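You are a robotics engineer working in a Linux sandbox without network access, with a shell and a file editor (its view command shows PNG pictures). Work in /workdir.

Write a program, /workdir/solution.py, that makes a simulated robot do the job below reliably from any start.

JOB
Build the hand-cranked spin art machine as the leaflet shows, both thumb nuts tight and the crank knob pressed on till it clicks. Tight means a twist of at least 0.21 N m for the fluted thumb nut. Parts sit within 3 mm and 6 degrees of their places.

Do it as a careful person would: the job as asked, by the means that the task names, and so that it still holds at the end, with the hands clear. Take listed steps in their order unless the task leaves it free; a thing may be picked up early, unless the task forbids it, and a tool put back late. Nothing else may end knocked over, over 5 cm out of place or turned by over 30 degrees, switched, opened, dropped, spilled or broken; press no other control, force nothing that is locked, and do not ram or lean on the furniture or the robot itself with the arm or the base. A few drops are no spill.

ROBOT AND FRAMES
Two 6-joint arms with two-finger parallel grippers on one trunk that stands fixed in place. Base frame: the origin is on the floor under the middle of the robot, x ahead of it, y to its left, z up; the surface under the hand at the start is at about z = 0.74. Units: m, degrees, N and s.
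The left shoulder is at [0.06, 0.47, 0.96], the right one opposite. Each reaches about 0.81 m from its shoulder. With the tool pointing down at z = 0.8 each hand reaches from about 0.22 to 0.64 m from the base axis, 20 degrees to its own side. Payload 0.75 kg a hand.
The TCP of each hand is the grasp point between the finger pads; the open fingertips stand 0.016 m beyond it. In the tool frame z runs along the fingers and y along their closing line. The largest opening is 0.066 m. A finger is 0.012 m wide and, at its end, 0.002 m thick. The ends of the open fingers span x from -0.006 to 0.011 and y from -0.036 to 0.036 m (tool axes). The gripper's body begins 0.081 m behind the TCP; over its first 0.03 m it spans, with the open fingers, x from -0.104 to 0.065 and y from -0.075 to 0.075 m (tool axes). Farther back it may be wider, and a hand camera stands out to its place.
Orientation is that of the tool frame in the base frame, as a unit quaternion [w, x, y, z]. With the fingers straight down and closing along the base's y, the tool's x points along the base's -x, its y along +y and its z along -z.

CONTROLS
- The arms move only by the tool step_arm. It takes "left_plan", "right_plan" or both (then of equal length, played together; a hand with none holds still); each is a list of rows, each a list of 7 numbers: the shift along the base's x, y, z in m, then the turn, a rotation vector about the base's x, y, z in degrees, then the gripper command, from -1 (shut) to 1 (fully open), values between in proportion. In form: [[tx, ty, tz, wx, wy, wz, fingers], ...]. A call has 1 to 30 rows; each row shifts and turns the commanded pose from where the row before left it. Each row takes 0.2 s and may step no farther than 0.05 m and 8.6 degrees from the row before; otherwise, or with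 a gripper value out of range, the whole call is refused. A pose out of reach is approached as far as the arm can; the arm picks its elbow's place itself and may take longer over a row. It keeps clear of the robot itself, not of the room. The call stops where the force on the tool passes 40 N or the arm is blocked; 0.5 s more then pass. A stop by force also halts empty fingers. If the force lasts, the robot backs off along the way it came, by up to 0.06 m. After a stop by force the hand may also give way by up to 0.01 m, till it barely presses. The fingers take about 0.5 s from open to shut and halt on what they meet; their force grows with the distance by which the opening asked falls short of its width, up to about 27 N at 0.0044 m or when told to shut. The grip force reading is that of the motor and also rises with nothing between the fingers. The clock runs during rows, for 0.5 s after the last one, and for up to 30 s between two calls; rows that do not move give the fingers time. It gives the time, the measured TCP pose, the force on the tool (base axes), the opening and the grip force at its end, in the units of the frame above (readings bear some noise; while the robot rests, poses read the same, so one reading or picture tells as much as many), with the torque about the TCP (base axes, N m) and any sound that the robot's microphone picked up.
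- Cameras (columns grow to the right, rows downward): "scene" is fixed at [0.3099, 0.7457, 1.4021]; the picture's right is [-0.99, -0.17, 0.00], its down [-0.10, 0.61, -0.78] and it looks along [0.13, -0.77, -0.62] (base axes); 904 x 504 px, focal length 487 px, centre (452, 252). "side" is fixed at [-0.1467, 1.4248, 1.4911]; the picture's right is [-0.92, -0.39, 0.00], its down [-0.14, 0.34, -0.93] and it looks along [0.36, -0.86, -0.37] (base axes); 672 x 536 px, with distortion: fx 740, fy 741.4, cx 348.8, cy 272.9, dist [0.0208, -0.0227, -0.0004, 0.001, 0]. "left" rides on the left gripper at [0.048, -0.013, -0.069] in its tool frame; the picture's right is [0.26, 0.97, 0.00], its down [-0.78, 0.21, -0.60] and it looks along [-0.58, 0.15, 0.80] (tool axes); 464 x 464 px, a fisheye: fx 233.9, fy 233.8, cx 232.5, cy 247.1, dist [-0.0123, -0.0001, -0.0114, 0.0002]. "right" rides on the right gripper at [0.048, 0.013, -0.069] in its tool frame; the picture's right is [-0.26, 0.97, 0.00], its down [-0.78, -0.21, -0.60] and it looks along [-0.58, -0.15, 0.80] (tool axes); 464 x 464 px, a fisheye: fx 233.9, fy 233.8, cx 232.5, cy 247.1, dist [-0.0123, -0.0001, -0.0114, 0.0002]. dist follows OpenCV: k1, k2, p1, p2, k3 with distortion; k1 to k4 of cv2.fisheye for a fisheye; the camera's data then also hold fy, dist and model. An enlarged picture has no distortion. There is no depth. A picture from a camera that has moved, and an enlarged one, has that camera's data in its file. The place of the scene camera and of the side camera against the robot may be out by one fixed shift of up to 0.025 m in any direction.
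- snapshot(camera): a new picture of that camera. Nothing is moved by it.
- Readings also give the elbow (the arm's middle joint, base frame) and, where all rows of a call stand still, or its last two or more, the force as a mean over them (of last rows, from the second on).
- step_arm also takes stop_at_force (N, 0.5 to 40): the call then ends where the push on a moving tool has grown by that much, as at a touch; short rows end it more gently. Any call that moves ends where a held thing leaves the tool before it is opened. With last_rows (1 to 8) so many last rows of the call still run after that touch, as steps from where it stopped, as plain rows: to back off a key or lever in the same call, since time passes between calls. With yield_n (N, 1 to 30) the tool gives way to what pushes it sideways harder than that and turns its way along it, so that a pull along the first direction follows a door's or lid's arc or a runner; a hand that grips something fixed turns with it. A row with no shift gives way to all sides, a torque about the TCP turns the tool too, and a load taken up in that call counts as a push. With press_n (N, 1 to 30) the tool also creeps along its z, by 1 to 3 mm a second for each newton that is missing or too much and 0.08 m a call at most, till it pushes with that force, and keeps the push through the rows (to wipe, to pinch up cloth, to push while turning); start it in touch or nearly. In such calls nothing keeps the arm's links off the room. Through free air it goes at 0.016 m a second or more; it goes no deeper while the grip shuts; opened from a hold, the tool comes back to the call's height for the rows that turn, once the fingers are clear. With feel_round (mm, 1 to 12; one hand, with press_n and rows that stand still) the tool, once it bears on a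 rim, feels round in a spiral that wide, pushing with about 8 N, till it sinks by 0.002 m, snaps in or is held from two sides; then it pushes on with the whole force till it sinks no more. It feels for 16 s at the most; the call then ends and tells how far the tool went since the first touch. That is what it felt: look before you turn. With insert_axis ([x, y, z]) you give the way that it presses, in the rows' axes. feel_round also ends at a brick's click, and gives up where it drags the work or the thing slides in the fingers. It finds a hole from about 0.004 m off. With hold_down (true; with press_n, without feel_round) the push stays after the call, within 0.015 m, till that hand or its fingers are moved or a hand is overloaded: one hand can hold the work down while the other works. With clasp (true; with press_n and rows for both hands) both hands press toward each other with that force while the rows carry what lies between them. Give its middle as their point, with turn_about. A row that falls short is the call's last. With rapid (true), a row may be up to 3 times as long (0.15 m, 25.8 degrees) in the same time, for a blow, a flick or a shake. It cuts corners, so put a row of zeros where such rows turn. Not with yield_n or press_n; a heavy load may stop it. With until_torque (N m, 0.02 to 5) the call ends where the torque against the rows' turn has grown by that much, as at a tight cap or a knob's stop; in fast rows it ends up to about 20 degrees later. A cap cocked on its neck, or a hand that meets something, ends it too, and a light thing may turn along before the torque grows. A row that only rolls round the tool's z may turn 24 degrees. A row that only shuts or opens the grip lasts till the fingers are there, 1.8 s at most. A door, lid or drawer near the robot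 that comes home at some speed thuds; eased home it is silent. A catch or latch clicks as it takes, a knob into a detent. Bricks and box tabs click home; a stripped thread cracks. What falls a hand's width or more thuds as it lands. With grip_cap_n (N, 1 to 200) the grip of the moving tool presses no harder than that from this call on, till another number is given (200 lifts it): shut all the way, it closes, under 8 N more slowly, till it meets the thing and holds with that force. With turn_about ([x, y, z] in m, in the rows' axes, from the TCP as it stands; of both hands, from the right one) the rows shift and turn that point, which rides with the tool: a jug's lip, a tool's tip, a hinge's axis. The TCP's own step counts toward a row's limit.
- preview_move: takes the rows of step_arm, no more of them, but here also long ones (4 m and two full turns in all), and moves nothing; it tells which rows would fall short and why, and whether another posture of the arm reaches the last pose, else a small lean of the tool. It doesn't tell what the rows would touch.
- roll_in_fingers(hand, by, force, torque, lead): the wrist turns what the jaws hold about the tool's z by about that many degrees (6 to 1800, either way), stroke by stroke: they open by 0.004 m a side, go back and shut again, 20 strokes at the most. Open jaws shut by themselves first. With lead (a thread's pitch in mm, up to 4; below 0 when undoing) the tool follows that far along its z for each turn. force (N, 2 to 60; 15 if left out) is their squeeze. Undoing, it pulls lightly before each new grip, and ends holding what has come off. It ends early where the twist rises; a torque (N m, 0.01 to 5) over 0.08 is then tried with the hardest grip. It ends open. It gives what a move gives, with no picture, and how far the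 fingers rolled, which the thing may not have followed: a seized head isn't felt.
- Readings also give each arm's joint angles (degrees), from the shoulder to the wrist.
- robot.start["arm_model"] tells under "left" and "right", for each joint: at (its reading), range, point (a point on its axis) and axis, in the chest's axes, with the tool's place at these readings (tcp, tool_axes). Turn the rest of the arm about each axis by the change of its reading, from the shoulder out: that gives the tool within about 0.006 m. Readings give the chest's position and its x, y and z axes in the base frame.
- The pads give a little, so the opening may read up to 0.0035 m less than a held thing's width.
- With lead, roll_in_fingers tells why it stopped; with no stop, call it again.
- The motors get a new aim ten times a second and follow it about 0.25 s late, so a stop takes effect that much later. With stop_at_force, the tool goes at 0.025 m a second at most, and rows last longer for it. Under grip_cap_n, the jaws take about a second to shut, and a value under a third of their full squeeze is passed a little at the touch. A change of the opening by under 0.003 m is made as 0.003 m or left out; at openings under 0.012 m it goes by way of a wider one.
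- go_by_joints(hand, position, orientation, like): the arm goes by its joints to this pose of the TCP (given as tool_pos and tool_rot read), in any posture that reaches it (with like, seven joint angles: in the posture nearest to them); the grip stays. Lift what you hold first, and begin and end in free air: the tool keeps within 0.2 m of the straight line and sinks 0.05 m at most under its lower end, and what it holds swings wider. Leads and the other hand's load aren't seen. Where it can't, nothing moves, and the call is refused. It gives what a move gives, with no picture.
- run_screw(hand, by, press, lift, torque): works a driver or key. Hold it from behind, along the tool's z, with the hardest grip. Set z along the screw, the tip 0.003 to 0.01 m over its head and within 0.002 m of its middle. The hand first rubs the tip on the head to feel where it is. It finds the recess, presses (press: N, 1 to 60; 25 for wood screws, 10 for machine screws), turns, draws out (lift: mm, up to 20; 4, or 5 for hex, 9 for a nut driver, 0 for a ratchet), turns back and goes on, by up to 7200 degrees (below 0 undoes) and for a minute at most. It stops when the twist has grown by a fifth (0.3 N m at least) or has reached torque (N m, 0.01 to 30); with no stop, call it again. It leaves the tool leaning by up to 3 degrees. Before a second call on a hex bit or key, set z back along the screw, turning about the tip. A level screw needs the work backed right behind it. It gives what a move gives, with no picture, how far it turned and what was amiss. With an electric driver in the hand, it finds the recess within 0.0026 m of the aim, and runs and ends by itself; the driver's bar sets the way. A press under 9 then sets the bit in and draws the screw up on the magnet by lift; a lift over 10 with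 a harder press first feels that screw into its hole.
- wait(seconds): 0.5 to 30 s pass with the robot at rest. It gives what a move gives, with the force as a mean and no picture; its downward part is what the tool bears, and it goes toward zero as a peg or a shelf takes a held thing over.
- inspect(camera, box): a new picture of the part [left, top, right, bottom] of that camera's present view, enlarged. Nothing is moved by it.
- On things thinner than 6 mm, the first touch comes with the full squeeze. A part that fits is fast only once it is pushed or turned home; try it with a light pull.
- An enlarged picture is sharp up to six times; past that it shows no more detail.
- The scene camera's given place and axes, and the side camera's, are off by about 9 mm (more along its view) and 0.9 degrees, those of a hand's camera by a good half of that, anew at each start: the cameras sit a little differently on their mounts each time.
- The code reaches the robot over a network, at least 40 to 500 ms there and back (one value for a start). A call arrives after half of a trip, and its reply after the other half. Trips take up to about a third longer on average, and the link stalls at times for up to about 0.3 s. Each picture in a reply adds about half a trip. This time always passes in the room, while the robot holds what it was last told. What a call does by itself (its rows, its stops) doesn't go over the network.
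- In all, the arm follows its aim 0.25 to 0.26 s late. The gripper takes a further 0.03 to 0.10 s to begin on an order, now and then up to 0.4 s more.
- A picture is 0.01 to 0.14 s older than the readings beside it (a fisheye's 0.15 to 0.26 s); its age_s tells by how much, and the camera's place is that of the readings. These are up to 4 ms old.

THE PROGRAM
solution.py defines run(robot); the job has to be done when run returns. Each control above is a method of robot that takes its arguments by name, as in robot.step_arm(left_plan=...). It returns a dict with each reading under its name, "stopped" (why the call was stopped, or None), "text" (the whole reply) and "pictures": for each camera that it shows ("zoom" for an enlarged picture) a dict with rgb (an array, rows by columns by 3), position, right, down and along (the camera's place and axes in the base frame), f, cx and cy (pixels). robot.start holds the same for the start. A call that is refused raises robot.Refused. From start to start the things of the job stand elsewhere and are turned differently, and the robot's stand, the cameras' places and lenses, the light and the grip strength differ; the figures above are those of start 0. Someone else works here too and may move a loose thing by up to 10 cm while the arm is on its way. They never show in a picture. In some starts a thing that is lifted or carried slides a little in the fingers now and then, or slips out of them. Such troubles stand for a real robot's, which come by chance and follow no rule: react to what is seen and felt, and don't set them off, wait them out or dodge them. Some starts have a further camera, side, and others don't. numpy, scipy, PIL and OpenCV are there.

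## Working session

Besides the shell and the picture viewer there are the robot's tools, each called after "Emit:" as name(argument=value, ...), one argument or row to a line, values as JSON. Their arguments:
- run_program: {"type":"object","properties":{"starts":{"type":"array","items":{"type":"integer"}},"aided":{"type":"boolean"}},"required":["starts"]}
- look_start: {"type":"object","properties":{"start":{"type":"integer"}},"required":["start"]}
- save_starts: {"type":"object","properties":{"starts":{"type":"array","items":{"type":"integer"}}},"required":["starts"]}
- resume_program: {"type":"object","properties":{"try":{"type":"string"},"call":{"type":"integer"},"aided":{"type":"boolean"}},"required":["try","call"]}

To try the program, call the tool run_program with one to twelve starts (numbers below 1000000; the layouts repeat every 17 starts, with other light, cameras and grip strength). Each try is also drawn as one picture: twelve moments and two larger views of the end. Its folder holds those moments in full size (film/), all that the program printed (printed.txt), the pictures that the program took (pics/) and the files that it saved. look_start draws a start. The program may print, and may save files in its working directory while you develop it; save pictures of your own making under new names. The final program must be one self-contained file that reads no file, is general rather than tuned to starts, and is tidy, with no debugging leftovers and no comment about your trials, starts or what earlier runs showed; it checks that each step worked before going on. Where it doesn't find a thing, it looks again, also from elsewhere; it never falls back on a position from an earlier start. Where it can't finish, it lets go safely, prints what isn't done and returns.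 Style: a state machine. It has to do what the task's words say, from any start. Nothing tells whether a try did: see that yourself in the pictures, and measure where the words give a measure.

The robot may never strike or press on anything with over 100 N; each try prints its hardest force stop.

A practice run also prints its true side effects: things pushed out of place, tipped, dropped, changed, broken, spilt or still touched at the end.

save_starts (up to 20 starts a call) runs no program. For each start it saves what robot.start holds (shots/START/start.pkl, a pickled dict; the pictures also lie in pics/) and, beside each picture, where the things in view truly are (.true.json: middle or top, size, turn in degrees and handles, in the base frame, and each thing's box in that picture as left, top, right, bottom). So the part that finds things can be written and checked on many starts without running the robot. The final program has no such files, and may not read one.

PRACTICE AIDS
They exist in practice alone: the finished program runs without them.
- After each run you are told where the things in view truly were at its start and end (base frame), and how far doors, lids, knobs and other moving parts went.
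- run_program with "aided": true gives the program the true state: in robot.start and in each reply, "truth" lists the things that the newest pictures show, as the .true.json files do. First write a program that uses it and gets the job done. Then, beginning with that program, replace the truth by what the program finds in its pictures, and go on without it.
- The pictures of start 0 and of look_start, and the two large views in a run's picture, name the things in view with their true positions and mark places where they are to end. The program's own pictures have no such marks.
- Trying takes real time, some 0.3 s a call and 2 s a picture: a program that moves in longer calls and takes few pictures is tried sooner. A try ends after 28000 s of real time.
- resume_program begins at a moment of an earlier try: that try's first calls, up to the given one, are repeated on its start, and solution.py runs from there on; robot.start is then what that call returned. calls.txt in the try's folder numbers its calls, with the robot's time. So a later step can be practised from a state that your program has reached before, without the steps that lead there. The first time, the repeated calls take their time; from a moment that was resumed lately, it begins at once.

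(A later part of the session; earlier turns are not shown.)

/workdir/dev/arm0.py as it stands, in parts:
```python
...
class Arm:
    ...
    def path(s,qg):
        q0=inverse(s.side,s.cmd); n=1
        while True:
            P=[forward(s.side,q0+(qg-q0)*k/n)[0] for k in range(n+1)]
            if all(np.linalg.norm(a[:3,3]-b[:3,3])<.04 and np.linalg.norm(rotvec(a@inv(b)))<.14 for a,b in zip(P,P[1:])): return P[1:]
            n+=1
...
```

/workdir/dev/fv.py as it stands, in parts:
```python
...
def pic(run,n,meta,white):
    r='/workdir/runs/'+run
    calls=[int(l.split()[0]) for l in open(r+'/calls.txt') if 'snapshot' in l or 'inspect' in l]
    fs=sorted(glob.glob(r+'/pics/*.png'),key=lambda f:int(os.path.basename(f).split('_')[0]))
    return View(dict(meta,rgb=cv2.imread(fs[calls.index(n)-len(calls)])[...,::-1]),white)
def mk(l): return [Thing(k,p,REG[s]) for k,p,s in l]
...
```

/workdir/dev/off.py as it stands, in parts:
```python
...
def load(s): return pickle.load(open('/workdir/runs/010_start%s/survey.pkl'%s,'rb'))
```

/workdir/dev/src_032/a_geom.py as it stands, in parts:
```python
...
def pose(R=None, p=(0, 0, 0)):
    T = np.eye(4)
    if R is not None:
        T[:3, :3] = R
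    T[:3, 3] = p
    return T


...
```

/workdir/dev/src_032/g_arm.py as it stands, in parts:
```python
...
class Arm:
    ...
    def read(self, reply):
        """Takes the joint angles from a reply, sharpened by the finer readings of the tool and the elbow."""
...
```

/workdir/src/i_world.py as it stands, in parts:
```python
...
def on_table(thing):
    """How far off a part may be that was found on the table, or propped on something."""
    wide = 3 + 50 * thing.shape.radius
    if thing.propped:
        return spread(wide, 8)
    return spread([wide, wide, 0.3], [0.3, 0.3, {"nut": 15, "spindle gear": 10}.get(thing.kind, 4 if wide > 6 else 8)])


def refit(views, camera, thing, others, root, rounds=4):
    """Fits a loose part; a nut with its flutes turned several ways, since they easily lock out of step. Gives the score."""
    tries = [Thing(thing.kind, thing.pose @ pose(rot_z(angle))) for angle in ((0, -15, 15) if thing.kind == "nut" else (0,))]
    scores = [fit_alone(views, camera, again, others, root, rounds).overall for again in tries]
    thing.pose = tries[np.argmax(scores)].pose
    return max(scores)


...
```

```bash
cd /workdir; wc src/*.py; cat src/e_vision.py
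```

```text
   100    385   2434 src/a_geom.py
    55    402   2701 src/b_kin.py
   175   1049   7845 src/c_solids.py
   114    865   6360 src/d_parts.py
   317   2111  17564 src/e_vision.py
    93    487   4506 src/f_belief.py
   271   1479  13345 src/g_arm.py
   212   1398  11900 src/h_find.py
   260   1824  15366 src/i_world.py
   112    747   6025 src/j_space.py
   364   2727  21611 src/k_plan.py
   684   3312  32212 src/l_task.py
  2757  16786 141869 total
from d_parts import *


# ---------------------------------------------------------------- fitting shapes to the edges in pictures

TABLE_Z = 0.74
INDEPENDENT_EDGES = 20
HUES = {"orange": (25, 11), "yellow": (54, 11), "brass": (42, 14), "green": (135, 20), "teal": (175, 14),
        "blue": (213, 16), "purple": (275, 20), "pink": (338, 12), "red": (357, 10)}
GLOSSY = ("teal", "pink")
GREYS = {"table": 1.0, "white": 1.3, "paper": 1.6, "slate": 0.42, "black": 0.27, "steel": 0.0}
COLOURS = [None, *GREYS, *HUES]
SHADE = np.array([0.0, *GREYS.values(), *[0.0] * len(HUES)])


def hue_sat_value(rgb):
    hsv = cv2.cvtColor(rgb.astype(np.float32).reshape(-1, 1, 3), cv2.COLOR_RGB2HSV).reshape(rgb.shape)
    return hsv[..., 0], hsv[..., 1] * hsv[..., 2] / (hsv[..., 2] + 12), hsv[..., 2]


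def likeness(colour, hue, sat):
    """How well hues and saturations suit a colour, from 0 to 1."""
    if colour in HUES:
        middle, width = HUES[colour]
        off = np.abs((hue - middle + 180) % 360 - 180) / width
        return np.clip(2 - off, 0, 1) * np.clip((sat - (0.07 if colour in GLOSSY else 0.17)) / 0.2, 0, 1)
    return np.clip((0.55 - sat) / 0.25, 0, 1)


class View:
    """One picture with its lens, rid of its colour cast."""

    def __init__(self, picture, white=None):
        rgb = np.asarray(picture["rgb"], np.float32)
        if white is None:
            some = rgb[:len(rgb) // 2:3, ::3].reshape(-1, 3)
            _, sat, value = hue_sat_value(some)
            some = np.vstack([some[(sat < 0.3) & (value > 70) & (value < 245)], np.ones(3)])
            some = some[some.mean(1) >= np.percentile(some.mean(1), 60)]
            white = np.median(some / some.mean(1, keepdims=True), 0).astype(np.float32)
        self.rgb, self.white = rgb / white, white
        self.size = np.array(self.rgb.shape[1::-1])
        grey = self.rgb[::3].mean(2)
        self.grain = np.median(np.abs(grey[:, 2:] - grey[:, :-2])[(grey[:, 2:] > 20) | (grey[:, 2:] >= np.median(grey))])
        self.f = np.array([picture["f"], picture.get("fy", picture["f"])])
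        self.middle = np.array([picture["cx"], picture["cy"]]) - 0.5
        u, _, vt = np.linalg.svd(np.array([picture["right"], picture["down"], picture["along"]]).T)
        self.given = pose(u @ vt, picture["position"])
        self.fisheye = picture.get("model") == "fisheye"
        self.angles = np.linspace(0, 1.45, 3000)
        if self.fisheye:
            self.radii = self.angles * np.polyval([*picture["dist"][::-1], 1], self.angles ** 2)

    def project(self, points):
        if not self.fisheye:
            return points[:, :2] / np.maximum(points[:, 2:], 1e-4) * self.f + self.middle
        off = np.maximum(np.linalg.norm(points[:, :2], axis=1), 1e-9)
        radius = np.interp(np.arctan2(off, points[:, 2]), self.angles, self.radii)
        return points[:, :2] * (radius / off)[:, None] * self.f + self.middle

    def rays(self, pixels):
        flat = (np.asarray(pixels, float) - self.middle) / self.f
        radius = np.maximum(np.linalg.norm(flat, axis=1), 1e-9)
        angle = np.interp(radius, self.radii, self.angles) if self.fisheye else np.arctan(radius)
        return np.c_[flat * (np.sin(angle) / radius)[:, None], np.cos(angle)]

    def shows(self, pixels, margin=3.0):
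        inside = ((pixels >= margin) & (pixels <= self.size - 1 - margin)).all(1)
        if self.fisheye:
            inside &= np.linalg.norm(pixels - self.middle, axis=1) < 1.05 * self.f[0] - margin
        return inside

    def sample(self, pixels):
        return cv2.remap(self.rgb, pixels.astype(np.float32), None, cv2.INTER_CUBIC, borderMode=cv2.BORDER_REPLICATE)


class Thing:
    def __init__(self, kind, at=None, shape=None):
        self.kind, self.shape, self.pose = kind, shape or SHAPES[kind], at
        self.seat, self.home, self.score, self.square = None, None, 0.0, 0.0
        self.doubted = self.propped = False

    @property
    def middle(self):
        return apply(self.pose, self.shape.centre)

    @property
    def points(self):
        return apply(self.pose, self.shape.points)

    def correct(self, twist):
        self.pose = twisted(self.pose, twist)


def hand_things(hand, opening):
    """The fingers and the palm."""
    return [*(Thing("finger", hand @ shift(y=side * opening / 2), FINGERS[side]) for side in (-1, 1)),
            Thing("palm", hand, PALM)]


def cast(things, eye, rays):
    """For rays from the eye: the distance, colour number, normal and index of the thing that each meets first."""
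    down = rays[:, 2] < -1e-3
    depth = np.where(down, (TABLE_Z - 0.0005 - eye[2]) / np.minimum(rays[:, 2], -1e-3), FAR)
    colour, normal, owner = down.astype(int), np.tile(UP, (len(rays), 1)), np.full(len(rays), -1)
    for k, thing in enumerate(things):
        R = thing.pose[:3, :3]
        near = near_sphere(eye, rays, apply(thing.pose, thing.shape.centre), thing.shape.radius)
        if not len(near):
            continue
        local_eye, local = (eye - thing.pose[:3, 3]) @ R, rays[near] @ R
        for solid in thing.shape.solids:
            close = near_sphere(local_eye, local, solid.body.centre, solid.body.radius)
            if not len(close):
                continue
            met, t, normals = solid.hit(local_eye, local[close])
            index = near[close[met]]
            first = t < depth[index]
            index = index[first]
            depth[index], normal[index], owner[index] = t[first], normals[first] @ R.T, k
            colour[index] = COLOURS.index(solid.colour)
    return depth, colour, normal, owner


class Edges:
    """Points on the edges of some things that a view should show, with the colours on both sides."""

    def __init__(self, view, camera, subjects, things, spacing=5.0, most=260):
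        self.view = view
        eye, back = camera[:3, 3], inv(camera)
        found = [np.zeros((0, 7))]
        for k, thing in enumerate(subjects):
            local_eye = apply(inv(thing.pose), eye)
            away = np.linalg.norm(thing.shape.centre - local_eye)
            step = max(spacing * away / view.f[0], thing.shape.radius / 50)
            outline = thing.shape.outline(local_eye, step)
            found.append(np.c_[apply(thing.pose, outline[:, :3]), outline[:, 3:] @ thing.pose[:3, :3].T,
                               np.full(len(outline), k)])
        found = np.vstack(found)
        seen = apply(back, found[:, :3])
        found = found[view.shows(view.project(seen)) & (seen[:, 2] > 0.01)]
        to = found[:, :3] - eye
        away = np.linalg.norm(to, axis=1)
        found = found[cast(things, eye, to / away[:, None])[0] > away - 2e-4]
        pixels = view.project(apply(back, found[:, :3]))
        along = view.project(apply(back, found[:, :3] + 1e-4 * found[:, 3:6])) - pixels
        across = np.c_[-along[:, 1], along[:, 0]] / np.maximum(np.linalg.norm(along, axis=1), 1e-9)[:, None]
        probes = np.vstack([pixels + offset * across for offset in (-2.5, -0.1, 0.1, 2.5)])
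        depth, colour, normal, _ = (x.reshape(4, len(found), *x.shape[1:])
                                    for x in cast(things, eye, view.rays(probes) @ camera[:3, :3].T))
        bends = (normal[:-1] * normal[1:]).sum(-1)
        jumps = np.abs(np.diff(depth, axis=0)) > 0.004
        plain = (colour[0] == colour[1]) & (colour[2] == colour[3]) & (colour > 0).all(0)
        border = colour[1] != colour[2]
        angular = np.array(["bottle" not in thing.kind for thing in subjects])[found[:, 6].astype(int)]
        crease = ~border & ((bends[1] < 0.85) & angular | jumps[1]) & (bends[0] > 0.8) & (bends[2] > 0.8)
        shade = SHADE[colour[1:3]] * (0.72 + 0.28 * normal[1:3, :, 2])
        contrast = np.log((shade[1] + 1e-3) / (shade[0] + 1e-3)) * (shade > 0).all(0)
        faint = border & (shade > 0).all(0) & (np.abs(contrast) < 0.14)
        keep = []
        for k in range(len(subjects)):
            own = np.flatnonzero(plain & (border | crease) & ~faint & (found[:, 6] == k))
            keep.append(own[np.linspace(0, len(own) - 1, min(len(own), most)).astype(int)])
        keep = np.concatenate(keep)
        self.points, self.owner = found[keep, :3], found[keep, 6].astype(int)
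        self.pixels, self.across = pixels[keep], across[keep]
        self.before, self.after, self.border = colour[1][keep], colour[2][keep], border[keep]
        self.rises = np.sign(contrast[keep]) * self.border
        self.cools = np.diff(colour[1:3, keep] == COLOURS.index("slate"), axis=0)[0] * -self.rises * \
            (SHADE[colour[1:3, keep]].max(0) >= 1)
        moved = [view.project(apply(back, self.points + 1e-5 * axis)) for axis in np.eye(3)]
        self.gain = np.stack([((m - self.pixels) * self.across).sum(1) / 1e-5 for m in moved], 1)
        self.slack = np.hypot(1.1, 0.00025 * np.linalg.norm(self.gain, axis=1))

    def search(self, reach):
        """Looks across each edge. Gives how well each half-pixel step suits it, and the exact offsets."""
        steps = np.arange(-2 * int(reach) - 7, 2 * int(reach) + 8) / 2
        where = self.pixels[:, None] + steps[None, :, None] * self.across[:, None]
        beside = np.clip(self.slack - 0.7, 0.6, 2)[:, None, None] * self.across[:, None, ::-1] * [1, -1]
        rgb = np.clip(sum(self.view.sample(where + k * beside) for k in range(-2, 3)) / 5, 0, 255)
        change = rgb[:, 2:] - rgb[:, :-2]
        light = change @ np.array([0.3, 0.59, 0.11], np.float32)
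        slope = np.sqrt(light ** 2 + 0.15 * ((change - light[..., None]) ** 2).sum(-1))
        left, mid, right = slope[:, 3:-5], slope[:, 4:-4], slope[:, 5:-3]
        hue, sat, value = hue_sat_value(rgb)
        fits = []
        for colours, part in ((self.before, np.s_[1:-9]), (self.after, np.s_[9:-1])):
            fit = np.ones_like(mid)
            for c in np.unique(colours):
                rows = colours == c
                fit[rows] = likeness(COLOURS[c], hue[rows, part], sat[rows, part])
                if COLOURS[c] in GLOSSY:
                    fit[rows] = np.maximum(fit[rows], 0.5 * (sat[rows, part] < 0.25))
                elif COLOURS[c] == "brass":
                    fit[rows] = np.maximum(fit[rows], np.where(value[rows, part] < 30, 0.7, 0.25 * (sat[rows, part] < 0.3)))
            fits.append(0.04 + 0.96 * fit)
        ratio = np.log((value[:, 9:-1] + 8) / (value[:, 1:-9] + 8))
        order = np.where(self.rises[:, None] == 0, 1, np.clip(0.1 + self.rises[:, None] * ratio / 0.08, 0.04, 1))
        blue = np.log((rgb[..., 2] + 8) / (rgb[..., 0] + 8))
        cooler = np.clip(self.cools[:, None] * (blue[:, 9:-1] - blue[:, 1:-9]) / 0.06, 0.1, 1)
        order = np.where(self.cools[:, None] == 0, order, cooler * (0.6 + 0.4 * order))
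        floor = np.where(self.border, 0.05, 0.025)[:, None] * value[:, 5:-5] + 1.5
        clean = np.maximum(mid ** 2 - (0.9 * self.view.grain) ** 2, 0)
        strength = clean / (clean + floor ** 2)
        strength = strength * np.minimum(1, (mid / np.maximum(ndimage.maximum_filter1d(mid, 13), 1e-6)) ** 2 * 1.5)
        shown = self.view.shows(where[:, 5:-5].reshape(-1, 2), 2).reshape(mid.shape)
        between = np.clip(0.25 * (left - right) / np.minimum(left - 2 * mid + right, -1e-6), -0.3, 0.3)
        return (mid >= left) * (mid > right) * shown * strength * fits[0] * fits[1] * order, steps[5:-5] + between


def spread(mm, degrees):
    """Standard deviations of a pose as a square root of its covariance."""
    return np.diag(np.r_[np.broadcast_to(mm, 3) / 1e3, np.radians(np.broadcast_to(degrees, 3))])


def rarity(edges, owner, count):
    """Weights for edge points: the few that fix a direction count for more than the many along a straight edge."""
    points, gain = (np.vstack([getattr(e, name) for e in edges]) for name in ("points", "gain"))
    gain = gain / np.maximum(np.linalg.norm(gain, axis=1, keepdims=True), 1e-9)
    weight = np.ones(len(points))
    for k in range(count):
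        own = owner == k
        if own.sum() > 12:
            arm = points[own] - points[own].mean(0)
            J = np.c_[gain[own], np.cross(arm, gain[own]) / np.sqrt((arm ** 2).sum(1).mean())]
            leverage = (J @ np.linalg.inv(J.T @ J + 0.01 * len(J) * np.eye(6)) * J).sum(1)
            weight[own] = np.minimum(leverage / leverage.mean(), 3)
    return weight


def vote(score, J, trust):
    """A coarse search along the directions in which the prediction is least sure. Gives the step and its grain."""
    u, s, vt = np.linalg.svd(J, full_matrices=False)
    sway = s / np.sqrt(len(J))
    count = int(min((sway > 1.0).sum(), 3))
    if count == 0:
        return np.zeros(J.shape[1]), 1.5
    grain = max(1.2, np.prod(5.2 * sway[:count]) ** (1 / count) / (17, 34, 17)[count - 1], *sway[count:count + 1] * 0.7)
    grids = [np.arange(-int(2.6 * w / grain), int(2.6 * w / grain) + 1) * grain / w for w in sway[:count]]
    tries = np.stack(np.meshgrid(*grids), -1).reshape(-1, count)
    tries = tries[(tries ** 2).sum(1) <= 2.9 ** 2]
    rows = np.linspace(0, len(J) - 1, min(len(J), 300)).astype(int)
    wide = np.minimum(ndimage.gaussian_filter1d(score[rows], 2 * grain, mode="constant") * 5 * grain, 1)
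    index = np.rint(2 * tries @ (u[rows, :count] * s[:count]).T + score.shape[1] // 2).astype(int)
    total = wide[np.arange(len(rows)), np.clip(index, 0, score.shape[1] - 1)] @ trust[rows] / trust[rows].sum()
    return tries[np.argmax(total - 0.004 * (tries ** 2).sum(1))] @ vt[:count], 1.3 * grain


class Fit:
    """Moves the camera and the subjects till their edges lie on those in the views, which share one camera pose.

    The root spans the twists that are deemed possible: six rows for the camera, then six for each subject.
    The riders are things that move with the camera."""

    def __init__(self, views, camera, subjects, things, root, rounds=4, start=0.0, riders=()):
        self.camera, self.subjects, self.root, self.sway = camera, subjects, root, 0.0
        self.value, self.covariance = np.zeros(root.shape[1]), np.eye(root.shape[1])
        self.support, self.count = np.zeros(len(subjects)), np.zeros(len(subjects))
        self.advance(self.value + start)
        grain = 1.5
        for turn in range(rounds):
            scene = things + [Thing(rider.kind, self.camera @ inv(camera) @ rider.pose, rider.shape) for rider in riders]
            edges = [e for e in (Edges(view, self.camera, subjects, scene) for view in views) if len(e.points)]
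            if sum(len(e.points) for e in edges) < 6:
                return
            J = np.vstack([self.columns(e) for e in edges]) @ root
            self.sway = np.percentile(np.linalg.norm(J, axis=1), 90)
            reach = 3 + 2 * grain if turn else np.clip(3 * self.sway, 5, 70)
            score, offset = (np.vstack(part) for part in zip(*(e.search(reach) for e in edges)))
            owner = np.concatenate([e.owner for e in edges])
            trust = np.concatenate([np.where(e.border, 1.0, 0.5) for e in edges]) * rarity(edges, owner, len(subjects))
            step = np.zeros(len(self.value))
            if not turn:
                step, grain = vote(score, J, trust)
            best = np.argsort(-score, axis=1)[:, :8]
            score, offset = np.take_along_axis(score, best, 1), np.take_along_axis(offset, best, 1)
            self.count = np.bincount(owner, trust, len(subjects))
            share = trust * np.minimum(INDEPENDENT_EDGES / self.count[owner], 1)
            for width in np.geomspace(grain, max(grain / 2.5, 0.6), 8):
                miss = offset - (J @ step)[:, None]
                near = score * np.exp(-0.5 * (miss / width) ** 2)
                weight = near / (near.sum(1, keepdims=True) + 0.15) * share[:, None] / (0.5 + 0.4 * width) ** 2
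                information = J.T @ (J * weight.sum(1)[:, None]) + np.eye(len(step))
                step += np.linalg.solve(information, J.T @ (weight * miss).sum(1) - self.value - step)
            self.advance(step)
            self.covariance = np.linalg.inv(information)
            slack = np.concatenate([e.slack for e in edges])[:, None]
            match = np.minimum((score * np.exp(-0.5 * ((offset - (J @ step)[:, None]) / slack) ** 2)).max(1) * 2, 1)
            self.support = np.bincount(owner, match * trust, len(subjects)) / np.maximum(self.count, 1)
            moved = np.sqrt(np.mean((J @ step) ** 2))
            if moved < 0.4 and grain < 1.6:
                return
            grain = max(grain / 2, 1.0, min(moved / 4, 4))

    @property
    def overall(self):
        return self.support @ self.count / max(self.count.sum(), 20)

    def columns(self, edges):
        """How far each edge point moves across its edge for each twist."""
        J = np.zeros((len(edges.points), len(self.subjects) + 1, 6))
        origins = np.array([thing.pose[:3, 3] for thing in self.subjects])[edges.owner]
        J[:, 0] = -np.c_[edges.gain, np.cross(edges.points - self.camera[:3, 3], edges.gain)]
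        J[np.arange(len(J)), edges.owner + 1] = np.c_[edges.gain, np.cross(edges.points - origins, edges.gain)]
        return J.reshape(len(J), -1)

    def advance(self, step):
        self.value += step
        twists = (self.root @ step).reshape(-1, 6)
        self.camera = twisted(self.camera, twists[0])
        for thing, twist in zip(self.subjects, twists[1:]):
            thing.correct(twist)


def fit_alone(views, camera, thing, things, root, rounds=4):
    """Fits one thing from a known camera pose."""
    return Fit(views, camera, [thing], [thing, *(t for t in things if t is not thing)], np.vstack([0 * root, root]), rounds)
```

```bash
cd /workdir; cat src/d_parts.py; cat dev/q13.py; cat dev/build.py
```

```text
from c_solids import *


# ---------------------------------------------------------------- the kit's parts and the hand (mm)

PLATE_TOP, PIN_TOP, STUD_TOP, HOLDER_TOP = 16, 50, 75, 30.3
SPINDLE_X, MIDDLE_X, CRANK_X, STUD_X, HOLDER_Y = -56, 12, 85, 158, 50
BUSH_FOOT, GEAR_FOOT, BRIDGE_FOOT, BRIDGE_TOP, RING_FOOT = 17, 25, 57, 65, 43.6
CRANK_THROW, KNOB_TOP = 38, 35.4


def teeth(colour, count, z0, z1, root, tip):
    corners = [(r, side * width / 2, z) for r, width in ((root - 0.6, 5.4), (tip, 1.2)) for side in (-1, 1)
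               for z in (z0 + 2, z1 - 2)] + [(r, 0, z) for r in (root - 0.6, tip) for z in (z0, z1)]
    return [Solid(colour, Hull(np.array(corners) @ rot_z(360 * k / count).T)) for k in range(count)]


def square_end(colour, z0, z1):
    return [Solid(colour, block(z0, z1 - 1.6, 11, 11)), Solid(colour, block(z1 - 1.6, z1, 11, 11, taper=1.6))]


def spacer(colour, radius, height, bore):
    return turned(colour, [(0, radius - 0.5), (0.5, radius), (height - 0.5, radius), (height, radius - 0.5)],
                  [(0, bore + 1), (1, bore), (height - 1, bore), (height, bore + 1)])


def base_solids():
    solids = [Solid("slate", block(3, PLATE_TOP - 0.7, 360, 143.6)),
              Solid("slate", block(PLATE_TOP - 0.7, PLATE_TOP, 360, 143.6, taper=0.7))]
    for colour, y in (("teal", HOLDER_Y), ("pink", -HOLDER_Y)):
        solids += turned(colour, [(PLATE_TOP, 20.5), (HOLDER_TOP - 0.9, 20.5), (HOLDER_TOP, 19.6)],
                         [(PLATE_TOP, 15.6), (HOLDER_TOP - 0.9, 15.6), (HOLDER_TOP, 16.5)], (-STUD_X, y))
    for x in (-STUD_X, STUD_X):
        solids += turned("steel", [(PLATE_TOP, 4), (STUD_TOP - 1.5, 4), (STUD_TOP, 2.8)], at=(x, 0))
    for x in (SPINDLE_X, MIDDLE_X, CRANK_X):
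        solids += turned("steel", [(PLATE_TOP, 3), (PIN_TOP - 1.3, 3), (PIN_TOP, 1.7)], at=(x, 0))
    return solids


def bridge_solids():
    holes = [Cone(0, 8, r, at=(x, 0)) for x, r in ((-STUD_X, 4.7), (STUD_X, 4.7), (SPINDLE_X, 8.7), (CRANK_X, 8.7))]
    boss = turned("white", [(8, 14), (18.5, 14), (20, 12.5)], [(8, 8.7), (20, 8.7)], (SPINDLE_X, 0))
    return [Solid("white", block(0, 8, 352.4, 45.2), *holes), *boss]


def nut_solids():
    lobe = [(x, side * y, z) for x, y, z in ((12, 5, 6), (12, 5, 19.8), (15.4, 1.8, 7.3), (15.4, 1.8, 18.5),
                                             (14.2, 1.8, 6), (14.2, 1.8, 19.8)) for side in (-1, 1)]
    return [Solid("black", Cone(0, 6, 8.9), Cone(0, 6, 4)), Solid("black", Cone(6, 19.8, 13.5), Cone(6, 19.8, 6)),
            Solid("brass", Cone(6, 19.8, 6), Cone(6, 19.8, 3.9)),
            *[Solid("black", Hull(np.array(lobe) @ rot_z(45 * k).T)) for k in range(8)]]


def bottle_solids(colour):
    return turned(colour, [(0, 14), (1, 14.9), (56, 14.9), (64, 9.2)]) + \
        turned("white", [(64, 9.4), (74.5, 9.4), (76, 4), (88, 2.5)])


def cradle_solids():
    solids = [Solid("purple", Cone(0, 13, 17)), Solid("purple", block(13, 17, 109.8, 57.4))]
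    for end in (-1, 1):
        solids.append(Solid("purple", block(17, 24, 3.6, 57.4, (end * 53.1, 0))))
        solids += [Solid("purple", block(17, 24, 33, 2.4, (end * 34.8, side * 27.5))) for side in (-1, 1)]
    return solids


def crank_arm_solids():
    return [Solid("orange", Cone(0, 13.6, 13.85), block(0, 13.6, 11.7, 11.7)),
            Solid("orange", block(0, 9.7, CRANK_THROW - 7, 17.6, (CRANK_THROW / 2 + 3.5, 0))),
            Solid("orange", Cone(0, 9.7, 8.8, at=(CRANK_THROW, 0))),
            *turned("steel", [(9.7, 3.95), (26.8, 3.95), (27.8, 3)], at=(CRANK_THROW, 0))]


def finger_solids(side):
    knuckle = [(12.65, 3.8, -20), (12.85, 17.75, -20), (-16.6, 3.35, -20), (-17, 14, -20)]
    tip = [(x, y, 16) for x in (5.7, -4.3) for y in (0, 1.65)]
    upper = [(17, 4, -38), (16.5, 24, -36), (-30, 6.5, -54), (-29, 26, -54), (-20, 6, -72), (-20, 26, -72),
             (15, 7, -72), (15, 26, -72)]
    bulge = [(x, y, z) for x, z, inner in ((15, -36, 4), (21, -39, 4.5), (24.5, -44, 5), (24.5, -52, 6), (17, -59, 7))
             for y in (inner, 26)]
    mirror = np.array([1, side, 1])
    return [Solid("black", Hull((tip + knuckle) * mirror)), Solid(None, Hull((knuckle + upper) * mirror)),
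            Solid(None, Hull(bulge * mirror))]


SHAPES = {name: Shape(solids) for name, solids in {
    "base": base_solids(),
    "bush": spacer("brass", 9.95, 8, 3.4),
    "pillar": spacer("steel", 9, 41, 4.35),
    "crank gear": turned("orange", [(0, 51.9), (8, 51.9), (8, 10.85), (30.8, 10.85), (30.8, 7.9), (41.5, 7.9)])
    + [Solid(None, Cone(41.5, 54, 7.7))] + teeth("orange", 44, 0, 8, 51.9, 57.5),
    "double gear": turned("green", [(9, 46.95), (17, 46.95), (17, 10.9), (31, 10.9)], [(9, 3.2), (31, 3.2)])
    + [Solid(None, Cone(0, 9, 20))] + teeth("green", 40, 9, 17, 46.95, 52.5),
    "spindle gear": turned("yellow", [(0, 12.8), (9, 12.8), (9, 14.4), (17, 14.4), (17, 10.95), (30.7, 10.95),
                                      (30.7, 7.95), (57.3, 7.95)])
    + [Solid(None, Cone(57.3, 70, 7.7))] + teeth("yellow", 14, 9, 17, 14.4, 20.1),
    "bridge": bridge_solids(),
    "nut": nut_solids(),
    "teal bottle": bottle_solids("teal"),
    "pink bottle": bottle_solids("pink"),
    "bowl": turned("blue", [(0, 81.9), (51, 81.9), (52, 80.9)], [(0, 14.6), (6.5, 14.6), (6.5, 78.3), (52, 78.3)])
    + turned("blue", [(6.5, 18.2), (11.7, 18.2)], [(6.5, 14.6), (11.7, 14.6)]),
    "cradle": cradle_solids(),
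    "canvas": [Solid("white", block(0, 15.3, 99.7, 49.6)), Solid("white", block(15.3, 16, 99.7, 49.6, taper=0.7))],
    "ring": turned("red", [(0, 86.7), (12.5, 86.7), (16, 82.8)], [(0, 83), (8.4, 83), (8.4, 67), (16, 67)]),
    "crank arm": crank_arm_solids(),
    "knob": turned("black", [(0, 10.8), (18, 10.8), (26.6, 12.4), (30, 12.25), (32.3, 11), (34.2, 8.6), (KNOB_TOP, 5)], [(0, 4), (18, 4)]),
    "leaflet": [Solid("paper", Hull([(x, 0.5 * up + 0.87 * back, 4 + 0.87 * up - 0.5 * back)
                                     for x in (-210, 210) for up in (0, 297) for back in (0, 3)]))],
}.items()}
SQUARES = {"crank gear": Shape(square_end("orange", 41.5, 54)), "spindle gear": Shape(square_end("yellow", 57.3, 70))}
UNDER_SQUARES = {kind: Shape([solid for solid in SHAPES[kind].solids if solid.colour]) for kind in SQUARES}
FINGERS = {side: Shape(finger_solids(side)) for side in (-1, 1)}
PALM = Shape([Solid(None, block(-125, -70, 50, 150, (-5, 0)))])
from fv import *
import harness
harness.log=lambda *a:None; harness.snap=lambda *a:None
ims=[]
for a in sys.argv[1:]:
    r,s,n=a.split(':'); run='%s_start%s'%(r,s); F=pickle.load(open('/workdir/runs/%s/fits.pkl'%run,'rb'))
    f=min([f for f in F if f['tag']=='obs' and len(f['views'])>1 and f['sub'][0][0]=='nut'],key=lambda f:abs(f['n']-int(n))); t=mk(f['sub'])[0]; th=mk(f['things']); V=[pic(run,*v) for v in f['views']]
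    sc=refit(V,f['camera'],t,th,on_table(t)); print(a,f['n'],round(sc*100))
    ims.append(overlay(V[1],f['camera'],[t],th+[t],scale=1,gamma=.6,spacing=6))
sheet(ims,3)
"""Concatenates src/*.py into one file. usage: build.py [out]"""
import glob,re,sys
HEAD='''"""Builds the hand-cranked spin art machine.

The hand cameras find the parts by fitting solid models to their edges, and the same fits calibrate the arms.
A state machine (Builder, at the end) fetches one part after the other, feeds it onto its guide, and looks
whether it is in its seat before it goes on.
"""
'''
parts=[]
for f in sorted(glob.glob('/workdir/src/[a-z]_*.py')):
    s=open(f).read()
    s=re.sub(r'^from [a-z]_\w+ import \*\n+','',s,flags=re.M)
    parts.append(s.rstrip('\n')+'\n')
out=sys.argv[1] if len(sys.argv)>1 else '/workdir/solution.py'
open(out,'w').write(HEAD+'\n\n'.join(parts))
print(out,sum(p.count('\n') for p in parts),'lines')
```

```bash
cd /workdir; ls runs; cat dev/rh.py; cat dev/fv.py | head -60; cat src/i_world.py
```

```text
002_start0
003_start0
004_start0
005_start0
006_start1
006_start11
006_start5
007_start5
008_start1
008_start11
008_start5
008_start9
009_start1
009_start11
009_start5
010_start0
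010_start10
010_start12
010_start16
010_start20
010_start7
011_start12
012_start11
013_start11
014_start11
015_start11
016_start11
017_start11
018_start1
018_start11
018_start5
019_start11
020_start11
021_start11
022_start11
023_start11
024_start11
025_start0
025_start10
025_start12
025_start2
025_start3
025_start4
025_start6
025_start7
025_start8
025_start9
026_start13
026_start14
026_start15
026_start16
026_start17
026_start18
026_start22
026_start26
026_start28
026_start37
027_start19
027_start21
028_start19
029_start36
029_start40
029_start41
029_start42
029_start43
029_start44
029_start45
029_start46
029_start47
029_start48
029_start49
029_start50
030_start51
030_start53
030_start54
030_start55
030_start57
030_start58
030_start61
030_start63
030_start64
030_start65
030_start66
030_start67
031_start61
031_start68
031_start69
031_start70
031_start71
031_start72
031_start73
031_start74
031_start75
031_start76
031_start77
031_start79
032_start80
032_start81
032_start82
032_start83
032_start84
032_start85
032_start86
032_start87
032_start88
032_start89
032_start90
032_start91
"""rh.py RUNGLOB [kind|n ...] : redo hold checks from the pose before; prints those that differ"""
from fv import *
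import harness,types
harness.log=lambda *a:None; harness.snap=lambda *a:None
ims=[]; S=collections.defaultdict(list)
for r in sorted(glob.glob('/workdir/runs/%s*'%sys.argv[1])):
  run=os.path.basename(r); F=pickle.load(open(r+'/fits.pkl','rb'))
  L={int(m[1]):(int(m[2]),np.array(m[3].split(),float)) for m in re.finditer(r'(\d+) \d+s +hold \w+ (\d+) moved\(tool\) \[([^\]]*)\]',open(r+'/log.txt').read())}
  for f in F:
    if f['tag']=='hold' and (len(sys.argv)<3 or f['sub'][0][0] in sys.argv[2:] or str(f['n']) in sys.argv[2:]):
        t=mk(f['sub'])[0]; th=mk(f['things']); hand=[x for x in th if x.kind=='palm'][0].pose; s0,m0=L[f['n']]
        t.pose=hand@twisted(inv(hand)@t.pose,-np.r_[m0[:3]/1e3,np.radians(m0[3:])])
        arm=types.SimpleNamespace(hand=hand,held=t,camera=f['camera'],grasp=inv(t.pose)@hand,opening=0); b=arm.grasp
        W=World.__new__(World); W.scene=lambda a:th+[t]; V=[pic(run,*v) for v in f['views']]; t0=time.time()
        ok=W.check_hold(arm,V); t.pose=hand@inv(arm.grasp); m=tw(difference(inv(arm.grasp),inv(b))); S[t.kind].append((s0,t.score*100))
        if np.abs(m-m0)[:3].max()>1.5 or np.abs(m-m0)[3:].max()>3.5 or t.score<.65:
            print(run[9:],f['n'],t.kind,'old',s0,m0,'new %.0f'%(t.score*100),m,flush=True)
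            ims.append(cv2.putText(overlay(V[-1],f['camera'],[t],th+[t],scale=.6,gamma=.6,spacing=6),run[9:]+' %d'%f['n'],(4,16),0,.55,(255,0,0),1))
print({k:np.round(np.r_[np.median(v,0),np.min(v,0)]).astype(int).tolist() for k,v in S.items()})
if ims: sheet(ims[:20],5)
"""fv.py RUN n[:tag][:view index] ... -> dev/m.png"""
from harness import *
from viz import overlay,sheet
import glob
def pic(run,n,meta,white):
    r='/workdir/runs/'+run
    calls=[int(l.split()[0]) for l in open(r+'/calls.txt') if 'snapshot' in l or 'inspect' in l]
    fs=sorted(glob.glob(r+'/pics/*.png'),key=lambda f:int(os.path.basename(f).split('_')[0]))
    return View(dict(meta,rgb=cv2.imread(fs[calls.index(n)-len(calls)])[...,::-1]),white)
def mk(l): return [Thing(k,p,REG[s]) for k,p,s in l]
if __name__=='__main__':
    run=sys.argv[1]; F=pickle.load(open('/workdir/runs/%s/fits.pkl'%run.split(',')[0],'rb')); ims=[]; sc=float(os.environ.get('S',1))
    for a in sys.argv[2:]:
        n,tag,vi=(a.split(':')+['',''])[:3]
        fs=[f for f in F if f['n']==int(n) and f['tag'].startswith(tag)]; f=fs[-1]; subs=mk(f['sub']); th=subs+mk(f['things'])
        if not tag: subs=[t for t in th if t.kind in KIT or t.kind in('base','finger')]
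        for k,v in enumerate(f['views']):
            if vi=='' or int(vi)==k:
                V=pic(run,*v); im=overlay(V,f['camera'],subs,th,scale=sc*464/V.rgb.shape[0],gamma=.6,spacing=6); ims.append(cv2.putText(im,a,(4,16),0,.55,(255,0,0),1))
    sheet(ims,int(os.environ.get('C',3)))
from h_find import *


# ---------------------------------------------------------------- what is known of the things on the table

KIT = {**dict.fromkeys(KEY_COLOURS, 1), "bush": 3, "pillar": 2, "nut": 2}
SMALL = ("bush", "pillar", "nut", "knob", "crank arm", "spindle gear")
LOPSIDED = ("bridge", "knob", "crank arm")
DECK = Shape([Solid(None, block(770, 833, 356, 1220))])
LEAFLET_STAND = Shape([Solid(None, block(0, 3, 480, 260, (0, 135)))])
TABLE_LOW, TABLE_HIGH = np.array([-0.25, -0.7]), np.array([0.5, 0.7])


def on_table(thing):
    """How far off a part may be that was found on the table, or propped on something."""
    wide = 3 + 50 * thing.shape.radius
    if thing.propped:
        return spread(wide, 8)
    return spread([wide, wide, 0.3], [0.3, 0.3, {"nut": 15, "spindle gear": 10}.get(thing.kind, 4 if wide > 6 else 8)])


def refit(views, camera, thing, others, root, rounds=4):
    """Fits a loose part; a nut with its flutes turned several ways, since they easily lock out of step. Gives the score."""
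    tries = [Thing(thing.kind, thing.pose @ pose(rot_z(angle))) for angle in ((0, -15, 15) if thing.kind == "nut" else (0,))]
    scores = [fit_alone(views, camera, again, others, root, rounds).overall for again in tries]
    thing.pose = tries[np.argmax(scores)].pose
    return max(scores)


class World:
    def __init__(self, robot):
        self.belief = Belief()
        self.arms = {side: Arm(robot, side, self.belief) for side in SIDES}
        self.things = [Thing("deck", shift(), DECK)]
        self.base = self.leaflet = None
        self.fallen, self.setbacks, self.shunned = set(), 0, []

    @property
    def certain(self):
        return [thing for thing in self.things if not thing.doubted]

    def scene(self, arm):
        return self.certain + arm.own_things()

    def first(self, kind):
        """The thing of a kind; if there are several, one that is seated."""
        return min((thing for thing in self.things if thing.kind == kind), key=lambda thing: thing.seat is None)

    def loose(self, kind):
        return [thing for thing in self.things if thing.kind == kind and thing.seat is None and not thing.doubted]

    def missing(self):
        kinds = [thing.kind for thing in self.certain]
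        kinds += [arm.held.kind for arm in self.arms.values() if arm.held]
        return [kind for kind, count in KIT.items() if kinds.count(kind) < count]

    def distrust(self):
        """A part that is not to be found may have been taken for another."""
        for kind in SMALL:
            kin = sorted((thing for thing in self.certain if thing.kind == kind), key=lambda thing: (thing.seat is None, -thing.score))
            for rank, thing in enumerate(kin):
                thing.doubted = thing.seat is None and (rank >= KIT[kind] or thing.score < 0.8)

    def add(self, thing, root):
        self.things.append(thing)
        self.belief.reset(thing, root)

    def observe(self, arm, views, subjects):
        """Learns from a fit of the subjects and gives those that fit. What is seated rides with the base."""
        seen = self.belief.observe(arm, views, subjects, self.certain) if subjects else []
        for thing in self.things:
            if thing.seat is not None and thing in seen:
                thing.seat = inv(self.base.pose) @ thing.pose
            elif thing.seat is not None:
                thing.pose = self.base.pose @ thing.seat
        return seen

    def look(self, arm):
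        """Takes a picture, learns from the loose things in it and doubts those that it should show but doesn't."""
        view = arm.picture()
        near = [thing for thing in self.certain if thing.seat is None and view.shows(arm.pixels(thing.points)).mean() > 0.25
                and np.linalg.norm(thing.middle - arm.camera[:3, 3]) < 0.38 + thing.shape.radius]
        seen = self.observe(arm, [view], [thing for thing in near if thing is self.base])
        parts = [thing for thing in near if thing.kind in KIT]
        seen += self.observe(arm, [view], parts)
        for thing in parts:
            if thing not in seen:
                again = Thing(thing.kind, thing.pose)
                others = [other for other in self.scene(arm) if other is not thing]
                fit = fit_alone([view], arm.camera, again, others, on_table(thing))
                if fit.count[0] >= 20 and fit.overall > GOOD_FIT + 0.1:
                    thing.pose = again.pose
                    self.belief.reset(thing, on_table(thing) / 2)
                thing.doubted = fit.count[0] >= 20 and fit.overall < GOOD_FIT - 0.1
        return seen

    def confirm(self, arm, part, points):
        """Takes a close look at these points of a loose part. Tells whether it is there, and learns how it lies."""
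        views = [arm.view, arm.close_up(points)]
        others = [thing for thing in self.scene(arm) if thing is not part]
        if part.kind in LOPSIDED:
            about = part.middle if part.kind != "bridge" else part.pose[:3, 3]
            tries = [Thing(part.kind, swung(part.pose, angle, about)) for angle in (0, 180)]
            scores = [fit_alone(views, arm.camera, thing, others, on_table(part)).overall for thing in tries]
            if scores[1] > max(scores[0] + 0.03, GOOD_FIT):
                part.pose, part.doubted = tries[1].pose, False
                self.belief.reset(part, on_table(part) / 2)
        near, far = Thing(part.kind, part.pose), Thing(part.kind, part.pose)
        stays = fit_alone(views, arm.camera, near, others, on_table(part) / 4).overall
        if refit(views, arm.camera, far, others, on_table(part)) > max(stays + 0.05, GOOD_FIT):
            part.pose, part.doubted = far.pose, False
            self.belief.reset(part, on_table(part) / 2)
        part.doubted = part.doubted or not self.observe(arm, views, [part])
        if part.kind == "canvas" and not part.doubted:
            self.find_face(arm, part)
        return not part.doubted

    def find_face(self, arm, canvas):
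        """The back of the canvas has a wooden rim. Turns the canvas's pose over if it shows the wrong face."""
        facing = unit(arm.camera[:3, 3] - canvas.middle) @ canvas.pose[:3, 2]
        rim = [(x, y, 0.016 * (facing > 0)) for x in np.linspace(-0.045, 0.045, 10) for y in (-0.0205, 0.0205)]
        pixels = arm.pixels(apply(canvas.pose, np.array(rim)))
        hue, sat, _ = hue_sat_value(arm.view.sample(pixels[None]))
        wooden = np.mean((sat > 0.2) & (np.abs(hue - 40) < 20))
        if abs(facing) > 0.4 and (wooden > 0.3 if facing > 0 else wooden < 0.1):
            canvas.pose = canvas.pose @ pose(rot([np.pi, 0, 0]), (0, 0, 0.016))
            self.belief.reset(canvas, on_table(canvas) / 2)

    def find_square(self, arm, gear):
        """Finds how the square end of a gear's shaft is turned. Tells whether that worked."""
        tries = [Thing("square", gear.pose @ pose(rot_z(angle)), SQUARES[gear.kind]) for angle in range(0, 90, 15)]
        view, others = arm.close_up(tries[0].points), [thing for thing in self.scene(arm) if thing is not gear]
        others.append(Thing(gear.kind, gear.pose, UNDER_SQUARES[gear.kind]))
        fit = max((fit_alone([view], arm.camera, thing, others, spread(1, [0.3, 0.3, 6])) for thing in tries),
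                  key=lambda fit: fit.overall)
        gear.square = yaw(inv(gear.pose) @ fit.subjects[0].pose)
        return fit.overall > 0.45

    def find_turn(self, arm, wheel, rider, angles):
        """Finds how far a seated part has turned with what rides on it. Tells whether that worked."""
        view, axis, fits = arm.close_up(np.vstack([wheel.points, rider.points])), wheel.pose[:3, 3], []
        others = [thing for thing in self.scene(arm) if thing not in (wheel, rider)]
        root = np.vstack([np.zeros((6, 6)), *(lever(thing.pose[:3, 3] - axis) @ spread(0.8, [0.3, 0.3, 6]) for thing in (wheel, rider))])
        for angle in angles:
            pair = [Thing(thing.kind, swung(thing.pose, angle, axis)) for thing in (wheel, rider)]
            fits.append(Fit([view], arm.camera, pair, pair + others, root, 5))
        best = max(fits, key=lambda fit: fit.overall)
        for thing, found in zip((wheel, rider), best.subjects) if best.overall > GOOD_FIT else ():
            thing.pose, thing.seat, thing.doubted = found.pose, inv(self.base.pose) @ found.pose, False
        return best.overall > GOOD_FIT

    def check_hold(self, arm, views):
        """Measures how the part sits in the fingers. Tells whether that worked."""
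        hand, part, things = arm.hand, arm.held, self.scene(arm)
        axes = np.kron(np.eye(2), hand[:3, :3])
        axes[:3, 3:] = np.cross(hand[:3, :3].T, part.pose[:3, 3] - apply(hand, PAD)).T
        near, wide = axes @ spread([2, 0.7, 2], [1.5, 3, 2.5]), axes @ spread([4, 1, 4], [3, 9, 6])
        slides = [sign * 1.4 * wide[:, k] for k in (4, 0, 2) for sign in (-1, 1)]
        best, part.score, lead = None, 0.0, 0.0
        for trial, (root, slide) in enumerate([(near / 4, 0), (near, 0), (wide, 0), *((wide, slide) for slide in slides)]):
            again = Thing(part.kind, twisted(part.pose, np.zeros(6) + slide))
            score = fit_alone(views, arm.camera, again, [t for t in things if t is not part], root, 5).overall
            merit = score - 0.015 * np.sum(np.linalg.solve(wide, difference(again.pose, part.pose)) ** 2)
            if merit > lead + 0.04:
                best, part.score, lead = again, score, merit
            if trial and lead > 0.78:
                break
        if part.score > GOOD_FIT:
            arm.grasp = inv(best.pose) @ hand
        return part.score > GOOD_FIT

    def settle(self):
        """After a touch the base may have shifted, and what is seated with it."""
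        self.belief.loosen(self.base, spread([0.7, 0.7, 0], [0, 0, 0.2]))
        for thing in self.certain:
            if thing.seat is not None:
                self.belief.tie(thing, self.base, spread(0.5, [0.3, 0.3, 0.2 if thing.kind == "bridge" else 4]))

    def find_base(self, arm):
        view = arm.picture()
        root = np.hstack([np.vstack([spread(3, 2.5), np.zeros((6, 6))]),
                          np.vstack([np.zeros((6, 6)), spread([6, 6, 0.3], [0.1, 0.1, 3])])])
        for at in Scan(view, arm.camera, self.scene(arm)).bases():
            base = Thing("base", at)
            if Fit([view], arm.camera, [base], self.things + [base], root, 6, riders=arm.own_things()).overall > 0.6:
                self.base = base
                self.add(base, spread([15, 15, 0.3], [0.1, 0.1, 3]))
                return bool(self.observe(arm, [view], [base]))
        return False

    def find_leaflet(self, arm):
        """The leaflet stands somewhere behind the base. It is in the way, and its drawings are not parts."""
        tries = [Thing("leaflet", pose(rot_z(-90), self.base.pose[:3, 3] + (0.235, y, 0))) for y in np.arange(-0.3, 0.31, 0.06)]
        fits = [fit_alone([arm.view], arm.camera, thing, self.scene(arm), spread([25, 25, 0.5], [0.5, 0.5, 5]), 5)
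                for thing in tries]
        best = max(fits, key=lambda fit: fit.overall * (fit.count[0] > 80))
        if best.overall > 0.82 and best.count[0] > 80:
            self.leaflet = best.subjects[0]
            stand = Thing("stand", self.leaflet.pose, LEAFLET_STAND)
            self.things = [thing for thing in self.things if thing.kind not in KIT
                           or LEAFLET_STAND.distance(apply(inv(stand.pose), thing.middle[None]) * [1, 1, 0])[0] > 0]
            self.things += [self.leaflet, stand]

    def discover(self, arm, kinds):
        """Searches the newest picture for parts of these kinds, the large ones first. Gives those found."""
        if {"nut", "knob", "pillar"} & set(kinds):
            kinds = {"nut", "knob", "pillar", *kinds}
        found, close_ups = [], []
        for small in (False, True):
            group = [kind for kind in KIT if kind in kinds and (kind in SMALL) == small]
            scan = Scan(arm.view, arm.camera, self.scene(arm)) if group else None
            offers = [self.examine(arm, scan, guesses, close_ups)
                      for kind in group for guesses in scan.candidates(kind, kind in self.fallen)]
            for thing in sorted(filter(None, offers), key=lambda thing: -thing.score):
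                rivals = [other for other in self.certain if overlapping(thing, other)]
                if (thing.kind in self.missing() or thing.kind not in self.fallen) and \
                        all(other.kind in KIT and other.seat is None and other.score < thing.score - 0.1 for other in rivals):
                    self.things = [other for other in self.things if other not in rivals]
                    self.add(thing, on_table(thing))
                    found.append(thing)
        if found:
            self.observe(arm, [arm.view, *close_ups], found)
            self.things = [thing for thing in self.things if thing not in found or thing.score > GOOD_FIT - 0.1]
        missing = self.missing()
        self.things = [thing for thing in self.things if not thing.doubted or thing.kind in missing]
        return found

    def examine(self, arm, scan, guesses, close_ups):
        """The best of some guesses at a thing, if its edges are where they should be."""
        things, offers = self.scene(arm), []
        for thing in guesses:
            fallen, place = thing.kind in self.fallen, (thing.middle - self.base.pose[:3, 3])[:2]
            if scan.in_sight(thing) < (0.5 if fallen else 0.75) or (place < TABLE_LOW).any() or (place > TABLE_HIGH).any():
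                continue
            if fallen and not thing.propped:
                guesses.append(copy.copy(thing))
                guesses[-1].propped = True
            thing.score = refit([arm.view], arm.camera, thing, things, on_table(thing), 4 + 2 * thing.propped)
            if thing.kind in SMALL and thing.score > 0.5:
                inside = apply(inv(arm.camera), thing.points)
                if not any(view.shows(view.project(inside)).all() for view in close_ups):
                    close_ups.append(arm.close_up(thing.points))
                view = max(close_ups, key=lambda view: view.shows(view.project(inside)).mean())
                thing.score = refit([view], arm.camera, thing, things, on_table(thing) / 2)
            thing.score -= 0.08 * thing.propped
            colour = KEY_COLOURS[thing.kind]
            faint = colour == "white" or colour == "steel" and tilt(thing.pose) > 10
            least = GOOD_FIT if not faint else 0.7 if colour == "steel" or fallen and thing.kind == "bridge" else 0.82
            if thing.score > least and thing.points[:, 2].min() > TABLE_Z - 0.005 and (colour != "white" or scan.stands_out(thing)):
                offers.append(thing)
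        return max(offers, key=lambda thing: thing.score, default=None)


def overlapping(a, b):
    if np.linalg.norm(a.middle - b.middle) > a.shape.radius + b.shape.radius:
        return False
    depth = -0.004 if a.propped else -0.001
    return any(np.mean(one.shape.distance(apply(inv(one.pose), other.points)) < depth) > 0.08
               or one.shape.distance(apply(inv(one.pose), other.middle[None]))[0] < depth for one, other in ((a, b), (b, a))) \
        or np.linalg.norm(a.middle - b.middle) < 0.008 + 0.3 * min(a.shape.radius, b.shape.radius) * (a.kind == b.kind)
```

```bash
cd /workdir; ls runs/032_start80/pics | wc -l; cat > dev/q14.py <<'EOF'
"""scores of all nut close-up fits in a batch"""
from fv import *
import harness
harness.log=lambda *a:None; harness.snap=lambda *a:None
S=[];K=[]
for r in sorted(glob.glob('/workdir/runs/%s*'%sys.argv[1])):
    run=os.path.basename(r); F=pickle.load(open(r+'/fits.pkl','rb')); row=[]
    for f in F:
        if f['tag']=='obs' and len(f['views'])>1 and len(f['sub'])==1 and f['sub'][0][0]=='nut':
            t=mk(f['sub'])[0]
            if t.pose[2,3]>0.77: continue
            th=mk(f['things']); V=[pic(run,*v) for v in f['views']]
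            sc=refit(V,f['camera'],t,th,on_table(t)); row.append('%d:%d'%(f['n'],sc*100)); S.append(sc)
    print(run[9:],*row,flush=True)
print(np.round(np.percentile(S,[0,10,50,90]),2))
EOF
cd dev; time python3 q14.py 032_
```

```text
622
80 589:63 593:70 670:72 674:69 679:75 702:71 707:64 711:75
81 696:75 700:85 779:77 783:78 787:85
82 570:69 575:76 668:89 672:76 676:83 700:68 705:74 709:83
83 571:73 575:75 651:74 655:82 676:72 681:78 685:85
84 564:65 569:67 573:80 592:68 597:66 601:73 690:67 694:74 715:68 720:69 724:80
85 540:76 544:82 623:71 628:76 651:71 656:70 660:78
86 515:71 520:77 653:89 657:77 661:85
87 521:69 525:80 608:73 612:78 636:72 641:67 645:76
88 578:69 582:74 657:60 662:69 666:61 670:68 690:67 695:71 699:81
89 483:70 487:74 558:68 562:79 583:70 588:70 592:79
90 580:65 584:73 662:70 666:74 687:69 692:70 696:81
91 610:70 614:74 691:68 695:66 716:68 721:67 725:77
[0.6  0.67 0.73 0.82]
real	0m47.166s
user	0m46.190s
sys	0m0.807s
```

```bash
cd /workdir; cp src/e_vision.py /tmp/e_vision.bak; python3 - <<'EOF'
p='src/e_vision.py'; s=open(p).read()
s=s.replace('''angular = np.array(["bottle" not in thing.kind for thing in subjects])''','''angular = np.array([thing.kind not in ROUNDED for thing in subjects])''')
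s=s.replace('''GLOSSY = ("teal", "pink")
''','''GLOSSY = ("teal", "pink")
ROUNDED = ("teal bottle", "pink bottle", "nut")
''')
open(p,'w').write(s)
EOF
cd dev; time python3 q14.py 032_;
```

```text
80 589:69 593:80 670:79 674:82 679:87 702:86 707:71 711:83
81 696:88 700:98 779:88 783:88 787:98
82 570:77 575:87 668:93 672:82 676:92 700:70 705:85 709:95
83 571:77 575:87 651:82 655:93 676:79 681:86 685:95
84 564:70 569:76 573:91 592:76 597:73 601:82 690:74 694:83 715:74 720:79 724:93
85 540:82 544:93 623:73 628:84 651:78 656:80 660:90
86 515:77 520:85 653:93 657:85 661:92
87 521:79 525:92 608:88 612:93 636:86 641:74 645:84
88 578:74 582:79 657:64 662:70 666:64 670:75 690:72 695:81 699:93
89 483:77 487:85 558:77 562:88 583:78 588:80 592:93
90 580:69 584:81 662:74 666:81 687:73 692:81 696:91
91 610:77 614:83 691:69 695:74 716:70 721:76 725:90
[0.64 0.72 0.82 0.94]
real	0m50.045s
user	0m48.967s
sys	0m1.028s
```

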